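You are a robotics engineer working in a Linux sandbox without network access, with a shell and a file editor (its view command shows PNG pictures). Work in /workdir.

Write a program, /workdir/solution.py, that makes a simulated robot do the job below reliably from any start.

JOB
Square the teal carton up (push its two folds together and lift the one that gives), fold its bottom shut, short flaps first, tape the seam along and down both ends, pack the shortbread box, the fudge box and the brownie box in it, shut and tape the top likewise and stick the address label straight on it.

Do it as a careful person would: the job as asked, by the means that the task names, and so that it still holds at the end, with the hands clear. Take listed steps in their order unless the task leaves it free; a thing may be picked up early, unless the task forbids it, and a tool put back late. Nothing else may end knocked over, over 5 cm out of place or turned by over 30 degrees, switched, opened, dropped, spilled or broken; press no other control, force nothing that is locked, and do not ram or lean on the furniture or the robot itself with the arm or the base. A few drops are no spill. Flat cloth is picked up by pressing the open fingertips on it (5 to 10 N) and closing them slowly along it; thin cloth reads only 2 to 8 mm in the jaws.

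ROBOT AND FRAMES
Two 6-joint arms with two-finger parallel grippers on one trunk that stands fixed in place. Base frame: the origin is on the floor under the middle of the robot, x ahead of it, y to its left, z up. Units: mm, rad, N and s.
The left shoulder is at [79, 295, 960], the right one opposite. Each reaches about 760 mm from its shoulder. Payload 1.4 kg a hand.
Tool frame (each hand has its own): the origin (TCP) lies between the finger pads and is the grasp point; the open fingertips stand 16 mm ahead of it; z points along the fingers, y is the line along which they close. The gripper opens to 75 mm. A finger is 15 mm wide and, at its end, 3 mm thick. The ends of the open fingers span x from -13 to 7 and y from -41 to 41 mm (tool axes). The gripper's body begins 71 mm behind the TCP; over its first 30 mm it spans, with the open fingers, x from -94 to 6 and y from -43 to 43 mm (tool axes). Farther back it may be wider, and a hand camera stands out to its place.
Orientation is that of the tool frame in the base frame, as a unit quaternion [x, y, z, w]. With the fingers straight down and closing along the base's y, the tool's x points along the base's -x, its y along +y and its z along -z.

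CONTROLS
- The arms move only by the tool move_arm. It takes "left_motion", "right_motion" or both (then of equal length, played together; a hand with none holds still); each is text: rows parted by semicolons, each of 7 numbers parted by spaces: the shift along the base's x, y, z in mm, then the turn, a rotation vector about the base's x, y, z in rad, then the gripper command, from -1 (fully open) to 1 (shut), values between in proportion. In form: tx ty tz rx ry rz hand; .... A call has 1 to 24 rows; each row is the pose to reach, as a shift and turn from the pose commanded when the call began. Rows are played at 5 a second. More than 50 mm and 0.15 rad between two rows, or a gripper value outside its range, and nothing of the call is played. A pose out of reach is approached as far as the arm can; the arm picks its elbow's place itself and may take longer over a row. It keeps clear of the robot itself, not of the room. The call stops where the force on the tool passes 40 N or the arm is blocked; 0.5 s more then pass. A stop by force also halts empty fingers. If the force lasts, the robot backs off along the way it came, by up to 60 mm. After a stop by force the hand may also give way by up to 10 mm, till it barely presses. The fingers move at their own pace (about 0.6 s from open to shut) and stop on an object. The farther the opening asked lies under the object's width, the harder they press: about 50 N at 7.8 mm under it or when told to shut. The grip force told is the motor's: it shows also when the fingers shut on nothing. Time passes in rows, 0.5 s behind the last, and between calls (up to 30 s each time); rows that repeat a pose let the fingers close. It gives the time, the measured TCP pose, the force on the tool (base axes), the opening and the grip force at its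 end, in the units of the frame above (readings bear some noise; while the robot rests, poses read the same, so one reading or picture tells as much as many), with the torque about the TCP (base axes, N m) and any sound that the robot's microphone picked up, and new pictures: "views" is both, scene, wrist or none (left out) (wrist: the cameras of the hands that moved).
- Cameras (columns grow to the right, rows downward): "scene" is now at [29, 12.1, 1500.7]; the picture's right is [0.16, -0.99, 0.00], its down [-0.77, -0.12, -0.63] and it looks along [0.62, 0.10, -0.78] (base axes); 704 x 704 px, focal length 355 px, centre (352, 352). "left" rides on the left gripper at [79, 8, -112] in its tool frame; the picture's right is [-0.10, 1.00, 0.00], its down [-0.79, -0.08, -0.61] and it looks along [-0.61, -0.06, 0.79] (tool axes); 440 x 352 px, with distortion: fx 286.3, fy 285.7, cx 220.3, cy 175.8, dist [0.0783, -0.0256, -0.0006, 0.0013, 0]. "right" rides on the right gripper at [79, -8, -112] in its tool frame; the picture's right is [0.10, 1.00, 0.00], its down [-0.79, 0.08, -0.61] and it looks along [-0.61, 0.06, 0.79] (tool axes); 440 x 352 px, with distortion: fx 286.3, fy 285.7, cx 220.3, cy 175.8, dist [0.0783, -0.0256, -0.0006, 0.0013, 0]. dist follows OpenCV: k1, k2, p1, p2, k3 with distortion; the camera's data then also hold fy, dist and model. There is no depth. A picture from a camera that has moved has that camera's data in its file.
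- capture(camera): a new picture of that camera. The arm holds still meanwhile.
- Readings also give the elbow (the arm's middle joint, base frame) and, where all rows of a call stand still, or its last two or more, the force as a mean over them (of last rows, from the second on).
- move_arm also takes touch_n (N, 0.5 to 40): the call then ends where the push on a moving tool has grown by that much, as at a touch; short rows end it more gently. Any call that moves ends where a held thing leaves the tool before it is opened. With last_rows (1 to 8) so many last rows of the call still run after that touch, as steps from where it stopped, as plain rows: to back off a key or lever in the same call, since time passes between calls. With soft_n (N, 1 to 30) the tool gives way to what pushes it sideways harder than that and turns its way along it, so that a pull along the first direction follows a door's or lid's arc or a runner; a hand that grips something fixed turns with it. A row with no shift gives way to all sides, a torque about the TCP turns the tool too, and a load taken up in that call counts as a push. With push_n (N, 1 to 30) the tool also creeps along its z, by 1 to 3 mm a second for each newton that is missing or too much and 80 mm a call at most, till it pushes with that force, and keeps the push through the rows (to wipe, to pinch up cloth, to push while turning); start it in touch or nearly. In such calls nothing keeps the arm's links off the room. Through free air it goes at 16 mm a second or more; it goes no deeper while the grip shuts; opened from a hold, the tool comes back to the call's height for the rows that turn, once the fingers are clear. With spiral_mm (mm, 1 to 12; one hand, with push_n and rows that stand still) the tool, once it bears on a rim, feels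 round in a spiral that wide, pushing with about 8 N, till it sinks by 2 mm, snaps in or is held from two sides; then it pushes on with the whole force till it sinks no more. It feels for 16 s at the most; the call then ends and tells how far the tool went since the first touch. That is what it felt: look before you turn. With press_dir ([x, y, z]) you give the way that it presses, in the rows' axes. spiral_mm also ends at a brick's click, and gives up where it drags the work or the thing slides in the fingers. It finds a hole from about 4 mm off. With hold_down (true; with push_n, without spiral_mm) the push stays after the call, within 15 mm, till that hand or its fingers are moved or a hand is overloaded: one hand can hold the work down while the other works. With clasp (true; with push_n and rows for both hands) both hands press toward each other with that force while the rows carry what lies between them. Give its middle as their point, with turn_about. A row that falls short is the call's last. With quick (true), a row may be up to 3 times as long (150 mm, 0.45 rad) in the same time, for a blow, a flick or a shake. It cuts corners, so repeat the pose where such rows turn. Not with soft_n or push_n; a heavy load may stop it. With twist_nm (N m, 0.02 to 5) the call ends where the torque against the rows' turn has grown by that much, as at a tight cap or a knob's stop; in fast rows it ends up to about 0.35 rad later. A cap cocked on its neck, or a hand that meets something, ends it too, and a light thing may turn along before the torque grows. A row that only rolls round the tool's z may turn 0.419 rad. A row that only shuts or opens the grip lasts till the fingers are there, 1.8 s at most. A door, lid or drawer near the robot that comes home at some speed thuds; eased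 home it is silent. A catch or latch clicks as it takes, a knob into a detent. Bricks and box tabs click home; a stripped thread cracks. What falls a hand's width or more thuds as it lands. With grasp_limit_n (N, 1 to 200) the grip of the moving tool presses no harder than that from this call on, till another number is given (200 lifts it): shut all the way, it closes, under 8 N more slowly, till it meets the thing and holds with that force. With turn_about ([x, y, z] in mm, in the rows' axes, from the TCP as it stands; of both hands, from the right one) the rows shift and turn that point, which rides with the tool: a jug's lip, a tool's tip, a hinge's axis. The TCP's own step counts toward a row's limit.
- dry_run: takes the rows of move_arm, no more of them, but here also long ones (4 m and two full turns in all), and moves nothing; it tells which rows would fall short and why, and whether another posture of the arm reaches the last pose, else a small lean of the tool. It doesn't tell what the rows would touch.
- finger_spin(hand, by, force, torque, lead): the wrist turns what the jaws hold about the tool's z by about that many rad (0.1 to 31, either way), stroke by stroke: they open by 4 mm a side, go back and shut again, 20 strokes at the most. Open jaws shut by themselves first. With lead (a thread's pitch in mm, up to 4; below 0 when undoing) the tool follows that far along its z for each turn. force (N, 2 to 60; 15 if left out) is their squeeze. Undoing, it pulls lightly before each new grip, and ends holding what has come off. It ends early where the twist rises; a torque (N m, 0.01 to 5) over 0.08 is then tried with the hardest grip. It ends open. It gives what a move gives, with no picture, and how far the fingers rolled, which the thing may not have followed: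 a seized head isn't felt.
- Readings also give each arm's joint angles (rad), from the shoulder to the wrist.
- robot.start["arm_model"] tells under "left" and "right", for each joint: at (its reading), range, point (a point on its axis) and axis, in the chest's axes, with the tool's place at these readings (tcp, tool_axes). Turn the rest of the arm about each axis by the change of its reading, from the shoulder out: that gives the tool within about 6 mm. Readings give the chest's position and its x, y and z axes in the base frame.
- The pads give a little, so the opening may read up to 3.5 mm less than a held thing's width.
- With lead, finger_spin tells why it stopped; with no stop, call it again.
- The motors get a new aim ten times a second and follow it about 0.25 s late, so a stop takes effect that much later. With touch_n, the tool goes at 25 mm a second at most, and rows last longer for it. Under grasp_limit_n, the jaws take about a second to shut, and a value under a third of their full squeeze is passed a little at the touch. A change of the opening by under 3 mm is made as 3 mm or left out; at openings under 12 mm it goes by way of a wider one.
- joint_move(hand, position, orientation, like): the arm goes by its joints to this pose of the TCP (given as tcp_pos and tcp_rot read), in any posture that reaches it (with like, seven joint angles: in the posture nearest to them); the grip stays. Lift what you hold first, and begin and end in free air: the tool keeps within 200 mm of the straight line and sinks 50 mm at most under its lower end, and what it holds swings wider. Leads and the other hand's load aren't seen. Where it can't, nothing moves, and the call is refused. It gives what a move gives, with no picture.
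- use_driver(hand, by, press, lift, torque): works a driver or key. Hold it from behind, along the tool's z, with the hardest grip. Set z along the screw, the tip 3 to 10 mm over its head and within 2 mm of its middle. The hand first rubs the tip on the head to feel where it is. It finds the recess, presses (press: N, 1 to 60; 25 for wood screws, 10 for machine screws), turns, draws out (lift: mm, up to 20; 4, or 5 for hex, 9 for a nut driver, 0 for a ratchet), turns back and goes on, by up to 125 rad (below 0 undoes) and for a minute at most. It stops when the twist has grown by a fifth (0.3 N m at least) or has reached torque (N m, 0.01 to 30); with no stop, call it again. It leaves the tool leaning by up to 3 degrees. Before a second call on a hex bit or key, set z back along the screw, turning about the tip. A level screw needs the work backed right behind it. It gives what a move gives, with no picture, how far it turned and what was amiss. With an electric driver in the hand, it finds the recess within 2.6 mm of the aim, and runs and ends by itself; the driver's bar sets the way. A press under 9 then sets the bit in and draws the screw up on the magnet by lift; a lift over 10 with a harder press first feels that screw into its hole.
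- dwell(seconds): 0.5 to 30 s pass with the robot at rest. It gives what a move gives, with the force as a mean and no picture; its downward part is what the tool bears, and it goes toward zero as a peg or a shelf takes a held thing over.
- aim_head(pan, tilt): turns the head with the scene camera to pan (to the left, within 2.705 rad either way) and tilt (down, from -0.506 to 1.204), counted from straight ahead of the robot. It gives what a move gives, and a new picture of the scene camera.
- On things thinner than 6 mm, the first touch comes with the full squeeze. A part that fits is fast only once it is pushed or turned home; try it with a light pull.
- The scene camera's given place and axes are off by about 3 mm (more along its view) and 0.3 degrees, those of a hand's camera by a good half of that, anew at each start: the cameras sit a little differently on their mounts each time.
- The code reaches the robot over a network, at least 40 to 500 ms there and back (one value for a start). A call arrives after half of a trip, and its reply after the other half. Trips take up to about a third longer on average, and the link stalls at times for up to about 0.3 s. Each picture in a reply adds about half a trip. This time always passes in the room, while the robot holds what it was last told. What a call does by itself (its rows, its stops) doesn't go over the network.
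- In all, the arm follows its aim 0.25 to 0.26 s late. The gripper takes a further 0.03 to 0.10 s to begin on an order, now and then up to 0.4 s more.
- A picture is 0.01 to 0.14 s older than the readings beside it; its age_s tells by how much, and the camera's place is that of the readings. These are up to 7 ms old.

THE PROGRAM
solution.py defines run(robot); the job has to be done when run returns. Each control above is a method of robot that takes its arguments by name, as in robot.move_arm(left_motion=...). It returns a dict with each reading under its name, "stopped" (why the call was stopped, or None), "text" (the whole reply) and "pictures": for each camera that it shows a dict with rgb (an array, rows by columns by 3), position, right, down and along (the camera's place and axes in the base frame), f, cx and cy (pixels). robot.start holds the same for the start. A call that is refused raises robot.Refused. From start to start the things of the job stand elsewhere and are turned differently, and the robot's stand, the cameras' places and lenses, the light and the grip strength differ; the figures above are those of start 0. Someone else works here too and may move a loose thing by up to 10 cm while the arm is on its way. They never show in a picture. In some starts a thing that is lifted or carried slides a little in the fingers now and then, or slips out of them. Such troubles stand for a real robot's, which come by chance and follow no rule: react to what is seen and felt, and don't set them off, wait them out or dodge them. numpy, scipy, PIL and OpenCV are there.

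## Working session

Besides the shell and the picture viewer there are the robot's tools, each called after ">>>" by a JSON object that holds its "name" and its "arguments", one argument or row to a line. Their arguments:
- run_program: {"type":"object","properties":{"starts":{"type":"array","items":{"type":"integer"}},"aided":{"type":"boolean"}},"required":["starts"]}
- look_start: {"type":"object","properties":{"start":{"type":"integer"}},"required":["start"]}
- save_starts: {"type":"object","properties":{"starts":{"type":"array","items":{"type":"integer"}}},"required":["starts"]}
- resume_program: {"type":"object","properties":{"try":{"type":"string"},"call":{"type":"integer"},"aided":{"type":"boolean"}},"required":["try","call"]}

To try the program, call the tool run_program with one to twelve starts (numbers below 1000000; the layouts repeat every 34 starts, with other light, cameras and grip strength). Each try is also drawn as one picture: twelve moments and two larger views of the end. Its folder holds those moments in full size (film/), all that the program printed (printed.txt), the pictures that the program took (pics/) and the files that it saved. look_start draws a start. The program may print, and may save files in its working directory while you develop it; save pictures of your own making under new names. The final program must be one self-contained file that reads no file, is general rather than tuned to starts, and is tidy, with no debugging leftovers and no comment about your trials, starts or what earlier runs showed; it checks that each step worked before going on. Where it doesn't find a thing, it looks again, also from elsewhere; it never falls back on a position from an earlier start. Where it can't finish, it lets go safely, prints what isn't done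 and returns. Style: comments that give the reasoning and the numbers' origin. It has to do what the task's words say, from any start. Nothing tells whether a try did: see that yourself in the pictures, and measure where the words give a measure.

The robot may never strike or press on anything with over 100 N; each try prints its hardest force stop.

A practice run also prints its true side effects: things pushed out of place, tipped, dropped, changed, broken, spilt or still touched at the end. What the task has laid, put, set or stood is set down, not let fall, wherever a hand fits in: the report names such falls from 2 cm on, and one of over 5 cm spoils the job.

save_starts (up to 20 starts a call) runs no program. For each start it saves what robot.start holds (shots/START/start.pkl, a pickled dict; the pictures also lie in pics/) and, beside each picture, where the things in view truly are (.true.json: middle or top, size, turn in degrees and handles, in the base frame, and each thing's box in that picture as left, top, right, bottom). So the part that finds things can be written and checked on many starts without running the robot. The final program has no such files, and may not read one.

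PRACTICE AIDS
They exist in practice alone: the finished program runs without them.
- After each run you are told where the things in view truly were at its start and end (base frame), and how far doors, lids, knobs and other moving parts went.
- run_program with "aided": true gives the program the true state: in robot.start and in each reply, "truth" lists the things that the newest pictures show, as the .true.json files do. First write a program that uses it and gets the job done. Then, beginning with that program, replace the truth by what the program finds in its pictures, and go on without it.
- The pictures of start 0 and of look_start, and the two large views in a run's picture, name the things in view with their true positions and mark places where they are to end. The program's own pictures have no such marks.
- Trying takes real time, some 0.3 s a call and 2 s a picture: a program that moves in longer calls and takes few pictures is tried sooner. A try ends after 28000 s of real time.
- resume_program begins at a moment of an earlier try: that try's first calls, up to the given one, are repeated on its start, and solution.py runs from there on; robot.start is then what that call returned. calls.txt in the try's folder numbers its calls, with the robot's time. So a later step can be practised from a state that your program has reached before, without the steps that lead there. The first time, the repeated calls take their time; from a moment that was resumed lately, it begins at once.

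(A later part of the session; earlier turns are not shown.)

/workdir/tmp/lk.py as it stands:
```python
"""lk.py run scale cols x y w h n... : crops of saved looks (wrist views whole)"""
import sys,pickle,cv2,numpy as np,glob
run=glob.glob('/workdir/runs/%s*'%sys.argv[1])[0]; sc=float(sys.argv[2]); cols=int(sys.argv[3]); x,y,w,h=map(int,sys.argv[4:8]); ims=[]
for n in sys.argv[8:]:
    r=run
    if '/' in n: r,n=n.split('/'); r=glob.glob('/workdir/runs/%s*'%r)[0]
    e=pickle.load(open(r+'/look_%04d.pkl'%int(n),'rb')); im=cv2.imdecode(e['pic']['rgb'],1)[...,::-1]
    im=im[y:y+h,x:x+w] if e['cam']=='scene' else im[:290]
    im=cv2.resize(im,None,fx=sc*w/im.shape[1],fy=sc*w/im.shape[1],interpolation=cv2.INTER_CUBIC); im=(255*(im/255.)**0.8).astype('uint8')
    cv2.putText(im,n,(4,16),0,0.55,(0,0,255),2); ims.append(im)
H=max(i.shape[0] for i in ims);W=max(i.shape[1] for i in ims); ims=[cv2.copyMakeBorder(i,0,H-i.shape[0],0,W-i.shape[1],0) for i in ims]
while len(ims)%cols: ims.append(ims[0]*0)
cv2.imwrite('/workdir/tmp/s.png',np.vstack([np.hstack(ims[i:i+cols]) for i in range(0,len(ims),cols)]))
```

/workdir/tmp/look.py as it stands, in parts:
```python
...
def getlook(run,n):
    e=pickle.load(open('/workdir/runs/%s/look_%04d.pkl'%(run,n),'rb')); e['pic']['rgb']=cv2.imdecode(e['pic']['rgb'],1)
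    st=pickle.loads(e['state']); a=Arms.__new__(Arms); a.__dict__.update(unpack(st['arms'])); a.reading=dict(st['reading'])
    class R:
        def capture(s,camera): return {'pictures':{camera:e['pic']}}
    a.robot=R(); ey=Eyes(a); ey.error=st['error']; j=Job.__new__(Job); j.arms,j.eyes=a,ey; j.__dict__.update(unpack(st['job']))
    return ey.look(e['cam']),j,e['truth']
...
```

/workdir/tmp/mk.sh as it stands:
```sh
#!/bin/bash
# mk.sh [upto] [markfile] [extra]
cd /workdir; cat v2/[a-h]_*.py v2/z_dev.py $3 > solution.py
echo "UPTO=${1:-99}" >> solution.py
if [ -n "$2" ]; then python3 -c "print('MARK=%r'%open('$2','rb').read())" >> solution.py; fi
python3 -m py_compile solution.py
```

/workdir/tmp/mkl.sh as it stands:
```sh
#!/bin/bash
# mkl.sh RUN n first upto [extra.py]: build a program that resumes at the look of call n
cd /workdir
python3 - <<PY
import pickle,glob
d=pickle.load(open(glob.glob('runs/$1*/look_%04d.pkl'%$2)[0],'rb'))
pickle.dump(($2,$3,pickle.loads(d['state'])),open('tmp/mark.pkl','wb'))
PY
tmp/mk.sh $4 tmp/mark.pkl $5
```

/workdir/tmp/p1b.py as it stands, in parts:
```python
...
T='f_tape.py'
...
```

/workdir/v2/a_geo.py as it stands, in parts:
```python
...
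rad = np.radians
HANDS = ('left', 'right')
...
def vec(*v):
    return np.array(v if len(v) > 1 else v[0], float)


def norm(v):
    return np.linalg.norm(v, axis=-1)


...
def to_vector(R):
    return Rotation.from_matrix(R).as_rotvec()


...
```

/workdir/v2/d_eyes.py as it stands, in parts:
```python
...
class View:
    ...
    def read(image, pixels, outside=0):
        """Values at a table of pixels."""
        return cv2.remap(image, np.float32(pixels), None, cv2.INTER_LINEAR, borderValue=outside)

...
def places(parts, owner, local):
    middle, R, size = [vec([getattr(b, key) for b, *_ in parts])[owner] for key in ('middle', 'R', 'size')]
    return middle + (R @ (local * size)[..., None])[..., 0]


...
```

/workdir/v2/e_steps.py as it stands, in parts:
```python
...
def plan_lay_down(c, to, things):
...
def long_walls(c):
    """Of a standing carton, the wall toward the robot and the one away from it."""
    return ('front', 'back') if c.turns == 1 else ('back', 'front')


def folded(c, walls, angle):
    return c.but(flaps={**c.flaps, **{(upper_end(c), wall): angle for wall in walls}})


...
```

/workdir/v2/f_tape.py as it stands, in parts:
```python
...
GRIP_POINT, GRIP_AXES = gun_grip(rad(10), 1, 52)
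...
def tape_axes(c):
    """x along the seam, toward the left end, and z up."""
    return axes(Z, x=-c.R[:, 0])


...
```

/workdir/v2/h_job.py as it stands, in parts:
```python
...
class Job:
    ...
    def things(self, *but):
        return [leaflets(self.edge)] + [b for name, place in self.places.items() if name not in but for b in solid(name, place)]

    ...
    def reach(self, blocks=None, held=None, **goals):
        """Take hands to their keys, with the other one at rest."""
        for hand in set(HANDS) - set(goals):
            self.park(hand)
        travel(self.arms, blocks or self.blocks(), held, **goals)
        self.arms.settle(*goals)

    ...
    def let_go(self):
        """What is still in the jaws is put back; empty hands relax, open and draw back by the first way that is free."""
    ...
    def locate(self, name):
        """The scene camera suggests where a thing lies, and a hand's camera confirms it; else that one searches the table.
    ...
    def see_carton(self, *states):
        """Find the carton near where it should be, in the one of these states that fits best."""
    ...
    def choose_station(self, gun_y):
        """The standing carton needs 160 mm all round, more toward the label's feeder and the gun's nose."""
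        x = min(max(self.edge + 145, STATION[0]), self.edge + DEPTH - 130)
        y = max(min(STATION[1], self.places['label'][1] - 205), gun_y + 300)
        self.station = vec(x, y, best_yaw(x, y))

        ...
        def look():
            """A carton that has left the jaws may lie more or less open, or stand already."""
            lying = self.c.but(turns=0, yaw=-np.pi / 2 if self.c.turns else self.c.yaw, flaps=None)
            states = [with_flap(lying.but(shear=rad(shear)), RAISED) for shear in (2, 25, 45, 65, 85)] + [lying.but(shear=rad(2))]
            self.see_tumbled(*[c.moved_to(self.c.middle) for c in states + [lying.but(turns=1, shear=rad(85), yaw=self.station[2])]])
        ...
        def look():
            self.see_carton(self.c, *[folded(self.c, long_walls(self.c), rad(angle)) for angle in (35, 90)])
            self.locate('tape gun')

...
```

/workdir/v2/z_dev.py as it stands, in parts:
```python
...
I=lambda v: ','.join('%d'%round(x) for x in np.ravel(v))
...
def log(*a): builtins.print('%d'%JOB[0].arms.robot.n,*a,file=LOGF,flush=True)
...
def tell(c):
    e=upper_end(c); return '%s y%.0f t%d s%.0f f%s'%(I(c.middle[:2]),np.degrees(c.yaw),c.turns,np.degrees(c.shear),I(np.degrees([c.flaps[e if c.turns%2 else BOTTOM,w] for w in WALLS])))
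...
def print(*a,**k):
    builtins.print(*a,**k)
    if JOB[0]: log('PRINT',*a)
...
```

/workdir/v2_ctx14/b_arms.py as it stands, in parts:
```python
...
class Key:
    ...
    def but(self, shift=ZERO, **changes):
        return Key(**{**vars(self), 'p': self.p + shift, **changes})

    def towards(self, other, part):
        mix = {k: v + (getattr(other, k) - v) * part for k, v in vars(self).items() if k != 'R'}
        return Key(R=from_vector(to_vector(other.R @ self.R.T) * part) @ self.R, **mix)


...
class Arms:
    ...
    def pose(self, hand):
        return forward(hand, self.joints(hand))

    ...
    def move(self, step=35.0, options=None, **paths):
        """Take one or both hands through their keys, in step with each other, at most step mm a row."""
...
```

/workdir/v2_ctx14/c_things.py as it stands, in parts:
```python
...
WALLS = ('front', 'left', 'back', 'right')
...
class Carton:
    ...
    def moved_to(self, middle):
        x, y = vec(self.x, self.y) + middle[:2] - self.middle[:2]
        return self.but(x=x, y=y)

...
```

View /workdir/tmp/s.png

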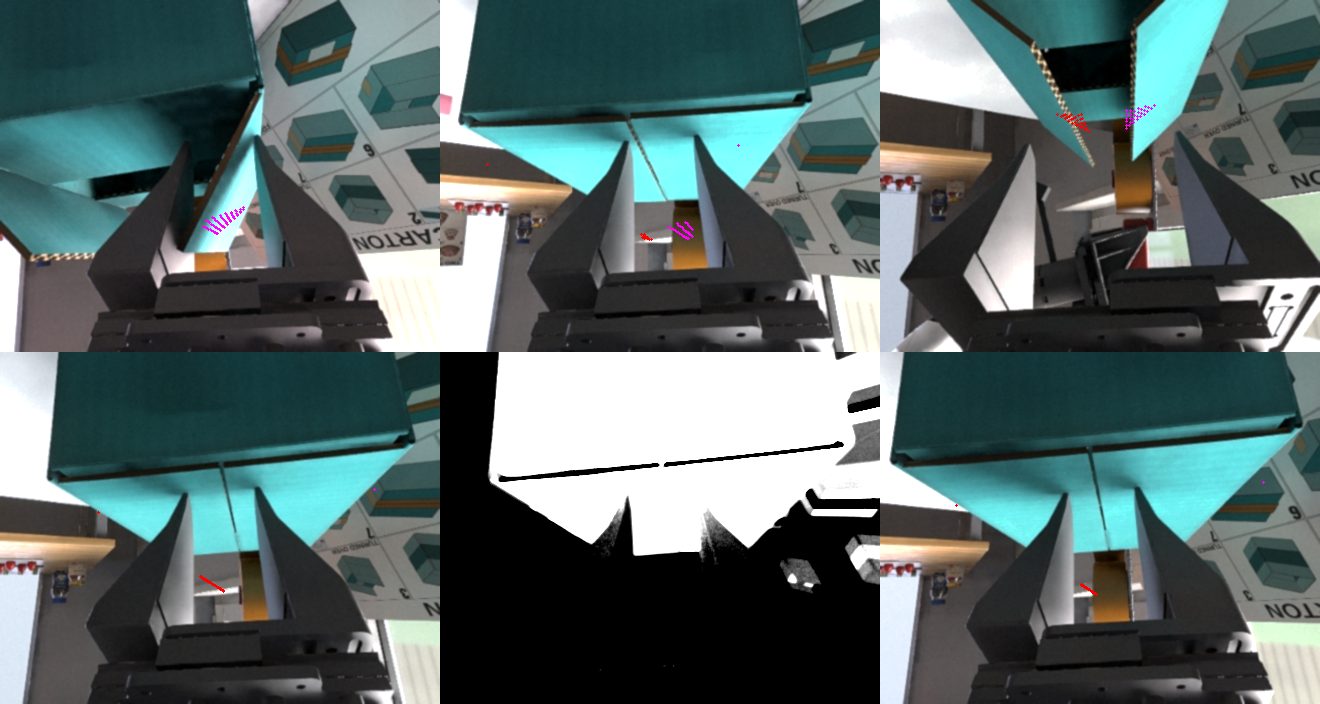

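```bash
cd /workdir; cat tmp/look.py; cat > tmp/g1.py <<'E'
exec(open('/workdir/tmp/look.py').read())
import glob,sys
for run in sys.argv[1:]:
    d=glob.glob('runs/%s*'%run)[0]
    L=[l for l in open(d+'/log.txt')]
    ns=sorted({int(l.split()[0]) for l in L if '  carton 25' in l})
    for n in ns:
        try: v,job,T=getlook(run,n)
        except Exception as e: print(run,n,'-'); continue
        t=T.get('red tape gun'); 
        if not t: print(run,n,'no gun'); continue
        c=job.c; F=tape_axes(c); tip,R=job.arms.pose('right'); G=R@GRIP_AXES.T; roller=tip-G@GRIP_POINT
        cen=roller+G@vec(-141,46,0); h=G@vec(-94,-17,0)
        print(run,n,'centre miss',I((vec(t['centre'])-cen)@F),'handle miss',I((vec(t['handles'][0])-t['centre']-h)@F),'zero',np.degrees(job.arms.zero['right']).round(1))
E
OMP_NUM_THREADS=1 python3 tmp/g1.py 101 098 094_start37 094_start58 094_start54 094_start60 094_start43 094_start35 094_start34 094_start73
```

```text
exec(open('/workdir/tmp/vlib.py').read())
import glob
def getlook(run,n):
    e=pickle.load(open('/workdir/runs/%s/look_%04d.pkl'%(run,n),'rb')); e['pic']['rgb']=cv2.imdecode(e['pic']['rgb'],1)
    st=pickle.loads(e['state']); a=Arms.__new__(Arms); a.__dict__.update(unpack(st['arms'])); a.reading=dict(st['reading'])
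    class R:
        def capture(s,camera): return {'pictures':{camera:e['pic']}}
    a.robot=R(); ey=Eyes(a); ey.error=st['error']; j=Job.__new__(Job); j.arms,j.eyes=a,ey; j.__dict__.update(unpack(st['job']))
    return ey.look(e['cam']),j,e['truth']
CLS={'Key':Key,'Block':Block,'Carton':Carton}
def unpack(o):
    if isinstance(o,dict): return {k:unpack(v) for k,v in o.items()}
    if isinstance(o,list): return [unpack(v) for v in o]
    if isinstance(o,tuple) and len(o)==3 and isinstance(o[0],str) and o[0]=='@': x=object.__new__(CLS[o[1]]); x.__dict__.update(o[2]); return x
    return o
def looks(run): return [int(f[-8:-4]) for f in sorted(glob.glob('/workdir/runs/%s/look_*.pkl'%run))]
101 252 -
098 252 -
094_start37 252 centre miss -12,5,4 handle miss 1,2,-1 zero [ 1.8  0.3  0.2  0.6 -1.8 -0.9]
094_start58 227 centre miss 3,-13,2 handle miss -1,2,-1 zero [-1.3 -0.8  1.1  1.4 -0.3 -0.9]
094_start58 479 centre miss 2,-10,2 handle miss -2,2,-1 zero [-1.3 -0.8  1.1  1.4 -0.3 -0.9]
094_start54 235 centre miss 1,-13,2 handle miss 0,2,-1 zero [ 0.4  0.2  0.7  0.9 -2.9 -4.5]
094_start54 443 centre miss 0,-15,7 handle miss 0,1,0 zero [ 0.4  0.2  0.7  0.9 -2.9 -4.5]
094_start60 254 centre miss -5,6,-1 handle miss 0,2,-1 zero [ 0.7 -0.6  0.6 -0.6 -0.9  0. ]
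094_start60 456 centre miss -4,7,1 handle miss 1,1,-1 zero [ 0.7 -0.6  0.6 -0.6 -0.9  0. ]
094_start43 284 centre miss 10,-14,3 handle miss 1,3,-1 zero [-1.7  0.3  0.2  0.7  0.4 -0.2]
094_start43 516 centre miss 7,-13,8 handle miss 0,2,-1 zero [-1.7  0.3  0.2  0.7  0.4 -0.2]
094_start43 553 centre miss 8,-14,4 handle miss 1,1,-1 zero [-1.7  0.3  0.2  0.7  0.4 -0.2]
094_start43 590 centre miss 8,-15,5 handle miss 0,3,-1 zero [-1.7  0.3  0.2  0.7  0.4 -0.2]
094_start43 618 centre miss 8,-11,4 handle miss 0,3,-1 zero [-1.7  0.3  0.2  0.7  0.4 -0.2]
094_start35 296 centre miss 4,-12,1 handle miss -1,0,-1 zero [-1.3  0.1  0.8  0.5  0.6  0.2]
094_start34 231 centre miss -4,-15,4 handle miss 0,2,0 zero [-0.3  0.8 -0.   2.9 -0.5 -1.4]
094_start34 289 centre miss -6,-13,4 handle miss 0,1,-1 zero [-0.3  0.8 -0.   2.9 -0.5 -1.4]
094_start34 352 centre miss -5,-11,4 handle miss 0,1,0 zero [-0.3  0.8 -0.   2.9 -0.5 -1.4]
094_start34 453 centre miss -4,-14,7 handle miss 0,2,0 zero [-0.3  0.8 -0.   2.9 -0.5 -1.4]
094_start73 287 centre miss -6,-13,-3 handle miss -1,0,0 zero [ 0.   0.1  0.6  2.5 -0.4 -3.8]
094_start73 341 centre miss -6,-10,-1 handle miss -1,1,-1 zero [ 0.   0.1  0.6  2.5 -0.4 -3.8]
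094_start73 396 centre miss -6,-11,-4 handle miss -1,1,-1 zero [ 0.   0.1  0.6  2.5 -0.4 -3.8]
094_start73 451 centre miss -7,-8,0 handle miss -2,2,0 zero [ 0.   0.1  0.6  2.5 -0.4 -3.8]
```

```bash
cd /workdir; OMP_NUM_THREADS=1 python3 tmp/g1.py 101_start37 098_start37; python3 tmp/lk.py 101 1.3 2 0 0 440 352 232 240 098/232 098/240; grep -c . runs/101_start37/printed.txt; grep -n "slid\|slip" runs/101_start37/printed.txt runs/101_start37/calls.txt | head
```

```text
101_start37 252 centre miss -12,1,3 handle miss 1,10,-2 zero [ 1.8  0.3  0.2  0.6 -1.8 -0.9]
098_start37 252 centre miss -11,6,5 handle miss 0,3,-1 zero [ 1.8  0.3  0.2  0.6 -1.8 -0.9]
1
```

```bash
cd /workdir; cat > tmp/x2.py <<'E'
def prelude(job):
    self=job
    self.c=folded(self.c,WALLS,np.pi/2)
    self.let_go()
    self.see_carton(self.c, *[folded(self.c, long_walls(self.c), rad(angle)) for angle in (35, 90)])
    self.locate('tape gun')
E
tmp/mkl.sh 101_start37 252 4 6 tmp/x2.py
```

```text
(no output)
```

>>> {"name": "resume_program", "arguments": {
  "try": "101_start37",
  "call": 252,
  "aided": true
}}

```text
start 37: the program ran to its end; ended at 1048 s after 130 calls; force stops 0; side effects: none; picture: runs/104_start37/film.png
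truly, at the start (base frame, mm): teal carton middle [375.0, -205.0, 742.0], turned -90.0 degrees; shortbread box middle [281.0, -4.0, 759.0], turned 100.0 degrees; teal carton inside top [330.0, -205.0, 818.0], turned -90.0 degrees; fudge box middle [406.0, -51.0, 756.0], turned -8.0 degrees; brownie box middle [560.0, -170.0, 758.0], turned -90.0 degrees; address label middle [493.0, 45.0, 815.0], turned -90.0 degrees; swirl lollipop middle [348.0, 318.0, 779.0], turned -90.0 degrees; swirl lollipop middle [348.0, 258.0, 779.0], turned -90.0 degrees; teal carton front bottom flap middle [286.0, -205.0, 742.0], turned to 0.0 degrees (shut 90.0, open 0.0); peppermint stick middle [301.0, 258.0, 772.0], turned 0.0 degrees; teal carton left bottom flap middle [290.0, -175.0, 748.0], turned to 0.0 degrees (shut 90.0, open 0.0); teal carton back bottom flap middle [286.0, -355.0, 751.0], turned to 0.0 degrees (shut 90.0, open 0.0); gingerbread roof middle [455.0, 324.0, 792.0], turned 0.0 degrees; teal carton left wall middle [375.0, -175.0, 748.0], turned to 2.0 degrees (shut 90.0, open 0.0); teal carton back wall middle [375.0, -355.0, 751.0], turned to 178.0 degrees (shut 90.0, open 0.0); gingerbread roof middle [455.0, 280.0, 792.0], turned 0.0 degrees
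truly, at the end (base frame, mm): teal carton middle [493.0, -217.0, 783.0], turned 119.0 degrees; shortbread box middle [273.0, 29.0, 759.0], turned 79.0 degrees; teal carton inside top [570.0, -174.0, 788.0], turned 119.0 degrees; fudge box middle [241.0, -521.0, 756.0], turned -100.0 degrees; brownie box middle [382.0, 75.0, 758.0], turned 151.0 degrees; red tape gun middle [357.0, -565.0, 769.0], turned 34.0 degrees
truly, parts that move: teal carton front bottom flap turns from 90 (shut) to 0 (open) degrees: 0 at the start, 0 to 90.3 on the way, 90.2 at the end; teal carton left bottom flap turns from 90 (shut) to 0 (open) degrees: 0 at the start, 0 to 90.2 on the way, 89.9 at the end; teal carton back bottom flap turns from 90 (shut) to 0 (open) degrees: 0 at the start, 0 to 90.3 on the way, 90.1 at the end; teal carton left wall turns from 90 (shut) to 0 (open) degrees: 2 at the start, 2 to 90.1 on the way, 89.7 at the end; teal carton back wall turns from 90 (shut) to 0 (open) degrees: 178 at the start, 89.9 to 178 on the way, 90.3 at the end; teal carton right bottom flap turns from 90 (shut) to 0 (open) degrees: 90.1 at the start, 86.9 to 90.2 on the way, 90 at the end; teal carton right wall turns from 90 (shut) to 0 (open) degrees: 89.9 at the start, 89.7 to 90.1 on the way, 89.7 at the end; teal carton right top flap turns from 90 (shut) to 0 (open) degrees: 0.2 at the start, 0.2 to 1.5 on the way, 1.4 at the end
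TROUBLE Trouble('the carton does not look as it should') [('turn_over', 2522), ('look', 2518), ('see_tumbled', 2483), ('see_carton', 1987)]
5:331
```

```bash
cd /workdir; cat runs/104_start37/log.txt | cut -c1-130
```

```text
252 LET_GO
255 PUT_BACK right
263   carton 30 0.76 487,-154 y-59 t1 s90 f90,90,90,90 true 489,-156 y-59 t1 s90 f90,90,90,90
263   carton 30 0.71 487,-151 y-58 t1 s90 f36,90,35,90 true 489,-157 y-59 t1 s90 f36,90,35,90
263   carton 30 0.76 487,-154 y-59 t1 s90 f90,90,90,90 true 489,-156 y-59 t1 s90 f90,90,90,90
266   fit right 30 377,-554,36 0.90 0.83
266 locate tape gun 377,-554,36 true 367,-559,769,34
266 ===== 4 tape the bottom 740.0
266 TAKE_GUN
266 PIVOT_GUN
266    plan_pivot 54,32,79,125,38
268   fit right 20 377,-550,35 0.96 0.67
268 again right tape gun 377,-550,35 true 367,-559,769,34
268    plan_pivot 55,32,78,125,37
270   hold tape gun 21.8
276   fit right 20 365,-553,33 0.86 1.00
276 again right tape gun 365,-553,33 true 359,-559,769,33
278   hold tape gun 21.9
281   hold tape gun 21.9
281 SHUT_LONG
284   carton 15 0.60 484,-150 y-57 t1 s90 f90,90,90,90 true 489,-156 y-59 t1 s90 f49,87,49,87
288   carton 25 0.77 487,-151 y-58 t1 s90 f90,90,90,90 true 488,-155 y-59 t1 s90 f90,90,90,90
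288   stands 0.40
288   seam tip -15,14,-7 34.4 33.5
288 RUN_TAPE
289   roll -135,-50,85 -139,-1,-49
290   roll -126,-50,85 -126,0,-49
291   roll -120,-50,85 -114,2,-49  rip
292   roll -114,-25,85 -115,-1,-25  rip
293   roll -114,-2,85 -104,0,3
294   roll -115,-2,85 -112,-1,4
295   roll -114,18,85 -112,0,21
296   roll -98,18,86 -100,-1,19
297   roll -98,12,86 -97,6,6  rip
298   roll -98,12,86 -97,2,5
299   roll -75,12,95 -78,0,6  rip
300   roll -45,12,105 -46,2,6  rip, rip
301    plan_steady 84,76,174,22,15,64,44,208,103,116,8,6
304   roll 0,12,118 0,0,7  rip
305   roll 40,12,132 40,-1,8  rip, rip
306   roll 75,12,146 73,-2,8  rip
307   roll 102,12,146 103,-1,8  rip
308   roll 104,10,146 109,-3,12
309   roll 130,10,146 131,2,10
310   roll 130,-14,146 133,-2,-10
311   roll 126,-14,146 119,5,-14  rip
312   roll 118,-14,146 118,-1,-13
313   roll 118,-34,146 118,-3,-32  rip
314   roll 118,-52,146 118,-2,-51  rip
315   roll 118,-52,138 118,-1,-53
316    ! None heard: snap
316   roll 118,-52,130 119,-1,-52  snap
317   roll 128,-50,138 130,0,-51
318   roll 160,-50,138 161,0,-52
319   roll 160,60,110 161,-4,60
320   roll -200,70,80 -200,1,70
322 LET_GO
323 PUT_BACK right
329 strip good True
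331   carton 30 0.77 488,-152 y-58 t1 s90 f90,90,90,90 true 488,-152 y-58 t1 s90 f90,90,90,90
331 taped True 0,100 0,100 0,100
331 ===== 5 turn the carton over 883.6
331 LAY_DOWN
331    plan_lay_down 47,40,127,34,91,32,61,112,19,88,142,40
333   carton 12 0.84 486,-151 y-57 t1 s90 f90,90,90,90 true 489,-156 y-58 t1 s90 f90,90,90,90
340   carton 90 0.38 394,-75 y-32 t1 s90 f90,90,90,90 true 442,-37 y-32 t1 s90 f90,90,90,90
340   carton 90 0.26 410,-66 y-42 t2 s90 f90,90,90,90 true 401,-102 y-42 t2 s90 f90,90,90,90
340   carton 90 0.27 394,-75 y-32 t3 s90 f-2,0,0,-5 true 361,-167 y-32 t3 s90 f-2,0,0,-5
340   carton 190 0.66 358,-79 y-124 t1 s90 f90,90,90,90 true 337,-60 y-123 t1 s90 f90,90,90,90
340   carton 190 0.81 396,-99 y-124 t2 s90 f90,90,90,90 true 401,-102 y-124 t2 s90 f90,90,90,90
340   carton 190 0.60 356,-77 y-124 t3 s90 f-4,3,1,0 true 337,-60 y-124 t3 s90 f-4,3,1,0
343   carton 12 0.68 394,-100 y-123 t2 s90 f90,90,90,90 true 401,-101 y-124 t2 s90 f90,90,90,90
343   carton 12 0.67 361,-66 y-122 t1 s90 f90,90,90,90 true 377,-85 y-124 t1 s90 f90,90,90,90
343   carton 12 0.34 351,-73 y-123 t3 s90 f-5,3,1,0 true 370,-81 y-124 t3 s90 f2,2,1,0
346   carton 30 0.81 396,-99 y-124 t2 s90 f90,90,90,90 true 401,-102 y-124 t2 s90 f90,90,90,90
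346 tumbled 396,-99 y-124 t2 s90 f90,90,90,90
346    plan_upright ('left', '-28,9,119,-8,125,10,72,181,112,21', array([-50.  ,  -0.83,   0.24]))
346 LAY_DOWN
346    plan_lay_down 38,40,135,30,84,28,23,156,14,83,130,34
348   carton 12 0.81 397,-100 y-125 t2 s90 f90,90,90,90 true 401,-101 y-124 t2 s90 f90,90,90,90
358   carton 90 0.72 441,-148 y-69 t1 s90 f90,90,90,90 true 414,-161 y-69 t1 s90 f90,90,90,90
358   carton 90 0.65 481,-127 y-68 t2 s90 f90,90,90,90 true 485,-133 y-68 t2 s90 f90,90,90,90
358   carton 90 0.65 439,-147 y-69 t3 s90 f-3,-2,2,10 true 413,-160 y-69 t3 s90 f-3,-2,2,10
361   carton 12 0.62 434,-182 y-70 t1 s90 f90,90,90,90 true 465,-141 y-64 t1 s90 f90,90,90,90
361   carton 12 0.85 477,-129 y-70 t2 s90 f90,90,90,90 true 485,-133 y-69 t2 s90 f90,90,90,90
361   carton 12 0.61 436,-153 y-69 t3 s90 f6,10,-1,10 true 458,-144 y-64 t3 s90 f2,2,1,0
364   carton 30 0.64 481,-128 y-69 t2 s90 f90,90,90,90 true 485,-133 y-69 t2 s90 f90,90,90,90
364   carton 140 0.63 481,-128 y-69 t2 s90 f90,90,90,90 true 485,-133 y-69 t2 s90 f90,90,90,90
364 tumbled 481,-128 y-69 t2 s90 f90,90,90,90
364    plan_upright ('right', '26,29,110,26,125,34,71,157,119,28', array([-50.  ,  -0.77,   0.17]))
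364 STAND_UPRIGHT right
367   carton 12 0.69 480,-131 y-70 t2 s90 f90,90,90,90 true 485,-133 y-69 t2 s90 f90,90,90,90
368   hold flap 3.1
370   hold flap 2.7
375   carton 90 0.25 536,-202 y-61 t2 s90 f90,90,90,90 true 493,-217 y-61 t2 s90 f90,90,90,90
375   carton 90 0.23 561,-194 y-71 t3 s90 f-2,2,-2,-2 true 565,-192 y-71 t3 s90 f-2,2,-2,-2
375   carton 190 0.32 612,-192 y-62 t2 s90 f90,90,90,90 true 493,-217 y-62 t2 s90 f90,90,90,90
375   carton 190 0.20 563,-192 y-70 t3 s90 f-4,1,-1,-2 true 565,-191 y-70 t3 s90 f-4,1,-1,-2
378   carton 12 0.02 613,-186 y-63 t2 s90 f90,90,90,90 true 556,-183 y-63 t2 s90 f90,90,90,90
378   carton 12 0.03 579,-188 y-70 t3 s90 f-5,1,-1,-2 true 539,-191 y-59 t3 s90 f2,1,1,0
381   carton 30 0.31 615,-194 y-65 t2 s90 f90,90,90,90 true 493,-217 y-65 t2 s90 f90,90,90,90
381   carton 140 0.31 614,-194 y-65 t2 s90 f90,90,90,90 true 493,-217 y-65 t2 s90 f90,90,90,90
381 PRINT TROUBLE Trouble('the carton does not look as it should') [('turn_over', 2522), ('look', 2518), ('see_tumbled', 2483), ('
381 PRINT 5:331
```

```bash
cd /workdir; python3 tmp/lk.py 104 2 3 220 170 220 220 331 333 340 358 367 375; OMP_NUM_THREADS=1 python3 - <<'E'
exec(open('/workdir/tmp/look.py').read())
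for n in (333,340,375):
    v,j,T=getlook('104_start37',n)
    for k,t in T.items():
        if k.startswith('teal'): print(n,k,t.get('centre'),t.get('now'),t.get('yaw'),t.get('tilt'))
E
```

```text
333 teal carton inside None None 122.0 None
333 teal carton right wall [433.0, -65.0, 866.0] 89.8 None None
333 teal carton left wall [546.0, -247.0, 866.0] 89.8 None None
333 teal carton right bottom flap [453.0, -98.0, 913.0] 90.0 None None
333 teal carton left bottom flap [526.0, -214.0, 913.0] 90.0 None None
333 teal carton right top flap [433.0, -65.0, 782.0] 0.2 None None
333 teal carton left top flap [546.0, -247.0, 782.0] 0.3 None None
333 teal carton back wall [424.0, -196.0, 866.0] 90.2 None None
333 teal carton back bottom flap [457.0, -176.0, 917.0] 90.3 None None
333 teal carton back top flap [425.0, -196.0, 778.0] 1.5 None None
333 teal carton front bottom flap [522.0, -136.0, 917.0] 90.3 None None
340 teal carton [401.0, -102.0, 742.0] None 56.0 0
375 teal carton [493.0, -217.0, 783.0] None 119.0 56
375 teal carton inside None None 119.0 None
```

View /workdir/tmp/s.png

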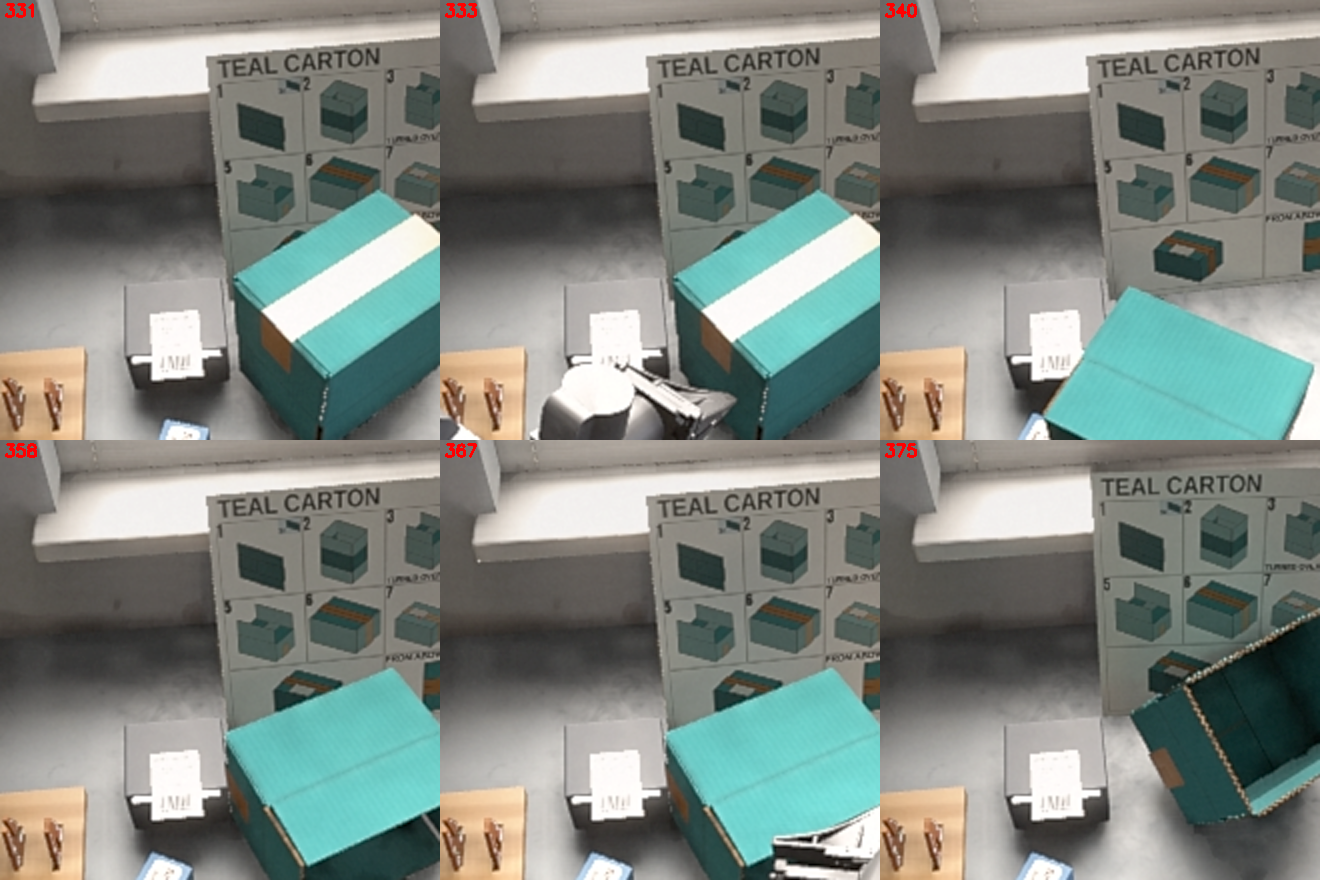

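```bash
cd /workdir; sed -n 331,376p runs/104_start37/calls.txt | tr '\n' ';'; cat > tmp/x2.py <<'E'
def tr(job,tag):
    job.eyes.look(); t=TRUTH.get('teal carton'); a=job.arms
    log(tag,t and (I(t['centre']),t['yaw'],t['tilt']),*['%s %s miss %s %s'%(h[0],I(a.pose(h)[0]),I(a.pose(h)[0]-a.goal[h].p),I(np.degrees(to_vector(a.pose(h)[1]@a.goal[h].R.T)))) for h in HANDS],'gap %d'%norm(a.pose('left')[0]-a.pose('right')[0]))
def prelude(job):
    self=job; self.choose_station(self.places['tape gun'][1])
    c, (_, _, yaw) = self.c, self.station
    to = c.but(turns=2, yaw=yaw - rad(16)).moved_to(self.station + (5, 30, 0))
    log(tell(c),tell(to))
    arms, keys = self.arms, plan_lay_down(self.c, to, self.things())[0]
    for h in HANDS: log(h,'z',keys[h][2].R[:,2].round(2),'x',keys[h][2].R[:,0].round(2),*[I(k.p) for k in keys[h]])
    self.reach(**{hand: k[0] for hand, k in keys.items()})
    arms.move(8, **{hand: k[1:3] for hand, k in keys.items()}); tr(job,'clasp')
    for part in (0.25,0.5,0.75,1):
        arms.move(4, **{hand: k[2].towards(k[3],part) for hand, k in keys.items()}); tr(job,'lift')
    for part in (0.25,0.5,0.75,1):
        arms.move(4, **{hand: k[3].towards(k[4],part) for hand, k in keys.items()}); tr(job,'down')
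E
tmp/mk.sh 5 runs/104_start37/mark_5.pkl tmp/x2.py
```

```text
331 883.9 s capture;332 891.6 s move_arm;333 891.8 s capture;334 894.4 s move_arm;335 899.5 s move_arm;336 901.7 s dwell;337 906.3 s move_arm;338 908.4 s move_arm;339 913.8 s move_arm;340 914.0 s capture;341 921.6 s move_arm;342 925.5 s move_arm;343 925.7 s capture;344 932.1 s move_arm;345 936.0 s move_arm;346 936.2 s capture;347 944.6 s move_arm;348 944.8 s capture;349 947.4 s move_arm;350 952.9 s move_arm;351 958.4 s move_arm;352 964.0 s move_arm;353 966.5 s move_arm;354 968.7 s dwell;355 970.0 s move_arm;356 972.1 s move_arm;357 976.9 s move_arm;358 977.1 s capture;359 983.5 s move_arm;360 985.0 s move_arm;361 985.2 s capture;362 991.5 s move_arm;363 993.1 s move_arm;364 993.3 s capture;365 1001.2 s move_arm;366 1002.9 s move_arm;367 1003.1 s capture;368 1006.4 s move_arm;369 1011.9 s move_arm;370 1014.6 s move_arm;371 1015.9 s move_arm;372 1018.2 s move_arm;373 1024.3 s move_arm;374 1027.8 s move_arm;375 1028.0 s capture;376 1035.1 s move_arm;
```

>>> {"name": "resume_program", "arguments": {
  "try": "104_start37",
  "call": 331,
  "aided": true
}}

```text
start 37: the program ran to its end; ended at 913 s after 20 calls; force stops 0; side effects: oc carton right is still touched; oc carton left is still touched; picture: runs/105_start37/film.png
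truly, at the start (base frame, mm): teal carton middle [375.0, -205.0, 742.0], turned -90.0 degrees; shortbread box middle [281.0, -4.0, 759.0], turned 100.0 degrees; teal carton inside top [330.0, -205.0, 818.0], turned -90.0 degrees; fudge box middle [406.0, -51.0, 756.0], turned -8.0 degrees; brownie box middle [560.0, -170.0, 758.0], turned -90.0 degrees; address label middle [493.0, 45.0, 815.0], turned -90.0 degrees; swirl lollipop middle [348.0, 318.0, 779.0], turned -90.0 degrees; swirl lollipop middle [348.0, 258.0, 779.0], turned -90.0 degrees; teal carton front bottom flap middle [286.0, -205.0, 742.0], turned to 0.0 degrees (shut 90.0, open 0.0); peppermint stick middle [301.0, 258.0, 772.0], turned 0.0 degrees; teal carton left bottom flap middle [290.0, -175.0, 748.0], turned to 0.0 degrees (shut 90.0, open 0.0); teal carton back bottom flap middle [286.0, -355.0, 751.0], turned to 0.0 degrees (shut 90.0, open 0.0); gingerbread roof middle [455.0, 324.0, 792.0], turned 0.0 degrees; teal carton left wall middle [375.0, -175.0, 748.0], turned to 2.0 degrees (shut 90.0, open 0.0); teal carton back wall middle [375.0, -355.0, 751.0], turned to 178.0 degrees (shut 90.0, open 0.0); gingerbread roof middle [455.0, 280.0, 792.0], turned 0.0 degrees
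truly, at the end (base frame, mm): teal carton middle [488.0, -127.0, 779.0], turned 115.0 degrees; teal carton right wall middle [444.0, -52.0, 881.0], turned to 87.4 degrees (shut 90.0, open 0.0); teal carton left wall middle [532.0, -239.0, 826.0], turned to 87.4 degrees (shut 90.0, open 0.0); teal carton right bottom flap middle [503.0, -67.0, 878.0], turned to 88.8 degrees (shut 90.0, open 0.0); teal carton left bottom flap middle [560.0, -187.0, 839.0], turned to 88.7 degrees (shut 90.0, open 0.0); teal carton left top flap middle [454.0, -273.0, 817.0], turned to 0.3 degrees (shut 90.0, open 0.0); teal carton back wall middle [488.0, -164.0, 928.0], turned to 92.6 degrees (shut 90.0, open 0.0); teal carton back bottom flap middle [555.0, -127.0, 907.0], turned to 52.0 degrees (shut 90.0, open 0.0); teal carton back top flap middle [407.0, -199.0, 918.0], turned to 1.1 degrees (shut 90.0, open 0.0); teal carton front bottom flap middle [557.0, -106.0, 815.0], turned to 51.4 degrees (shut 90.0, open 0.0); carton leaflet middle [709.0, -231.0, 873.0], turned -88.0 degrees; red tape gun middle [339.0, -601.0, 769.0], turned 32.0 degrees
truly, parts that move: teal carton front bottom flap turns from 90 (shut) to 0 (open) degrees: 0 at the start, 0 to 90.3 on the way, 51.4 at the end; teal carton left bottom flap turns from 90 (shut) to 0 (open) degrees: 0 at the start, 0 to 90.1 on the way, 88.7 at the end; teal carton back bottom flap turns from 90 (shut) to 0 (open) degrees: 0 at the start, 0 to 90.3 on the way, 52 at the end; teal carton left wall turns from 90 (shut) to 0 (open) degrees: 2 at the start, 2 to 90.2 on the way, 87.4 at the end; teal carton back wall turns from 90 (shut) to 0 (open) degrees: 178 at the start, 89.8 to 178 on the way, 92.6 at the end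; teal carton right bottom flap turns from 90 (shut) to 0 (open) degrees: 90.1 at the start, 86.9 to 90.1 on the way, 88.8 at the end; teal carton right wall turns from 90 (shut) to 0 (open) degrees: 89.9 at the start, 87.4 to 90.2 on the way, 87.4 at the end; teal carton right top flap turns from 90 (shut) to 0 (open) degrees: 0.2 at the start, 0.2 to 0.2 on the way, 0.2 at the end
```

```bash
cd /workdir; cat runs/105_start37/log.txt | cut -c1-200; python3 tmp/lk.py 105 1.6 3 270 190 270 210 $(ls runs/105_start37/look_* | sed 's/.*look_0*//;s/.pkl//')
```

```text
331 488,-152 y-58 t1 s90 f90,90,90,90 475,-121 y-65 t2 s90 f90,90,90,90
331    plan_lay_down 47,40,127,34,91,32,61,112,19,88,142,40
331 left z [ 0.69 -0.61 -0.37] x [-0.67 -0.74 -0.03] 371,-71,869 385,-93,869 385,-93,869 398,-41,935 425,-28,868 425,-28,868 414,-5,868
331 right z [ 0.22  0.88 -0.41] x [-0.76 -0.11 -0.64] 511,-291,864 497,-270,864 497,-270,864 488,-231,930 515,-218,863 515,-218,863 525,-241,863
334 clasp ('554,-132,866', 121.0, 90) l 387,-89,860 miss 2,4,-9 1,1,0 r 502,-275,856 miss 5,-5,-8 -1,-2,-1 gap 218
336 lift ('561,-127,866', 117.0, 84) l 393,-77,880 miss 5,3,-6 1,0,0 r 500,-268,870 miss 5,-7,-10 -1,-2,-1 gap 218
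338 lift ('561,-120,862', 116.0, 74) l 396,-65,900 miss 5,1,-2 0,0,0 r 498,-259,887 miss 5,-9,-10 -1,-2,-1 gap 219
340 lift ('555,-115,855', 114.0, 62) l 400,-53,920 miss 5,0,2 -1,-1,0 r 494,-250,902 miss 4,-9,-12 -2,-2,-1 gap 218
342 lift ('484,-132,798', 111.0, 11) l 403,-41,943 miss 5,0,9 -1,-1,0 r 492,-240,917 miss 4,-9,-13 -2,-1,-1 gap 219
344 down ('487,-131,792', 113.0, 12) l 411,-40,925 miss 6,-3,7 -1,-2,0 r 500,-239,905 miss 5,-11,-8 -2,-1,-2 gap 218
346 down ('496,-129,787', 117.0, 16) l 416,-44,920 miss 4,-10,18 -3,-3,-1 r 511,-240,893 miss 10,-16,-4 -2,-3,-2 gap 219
348 down ('492,-128,783', 116.0, 15) l 423,-43,904 miss 5,-12,19 -3,-3,-2 r 518,-239,875 miss 10,-17,-5 -2,-3,-3 gap 218
350 down ('489,-127,779', 115.0, 16) l 433,-43,898 miss 8,-15,30 -4,-5,-2 r 528,-236,858 miss 13,-18,-5 -3,-3,-3 gap 218
350 PRINT
```

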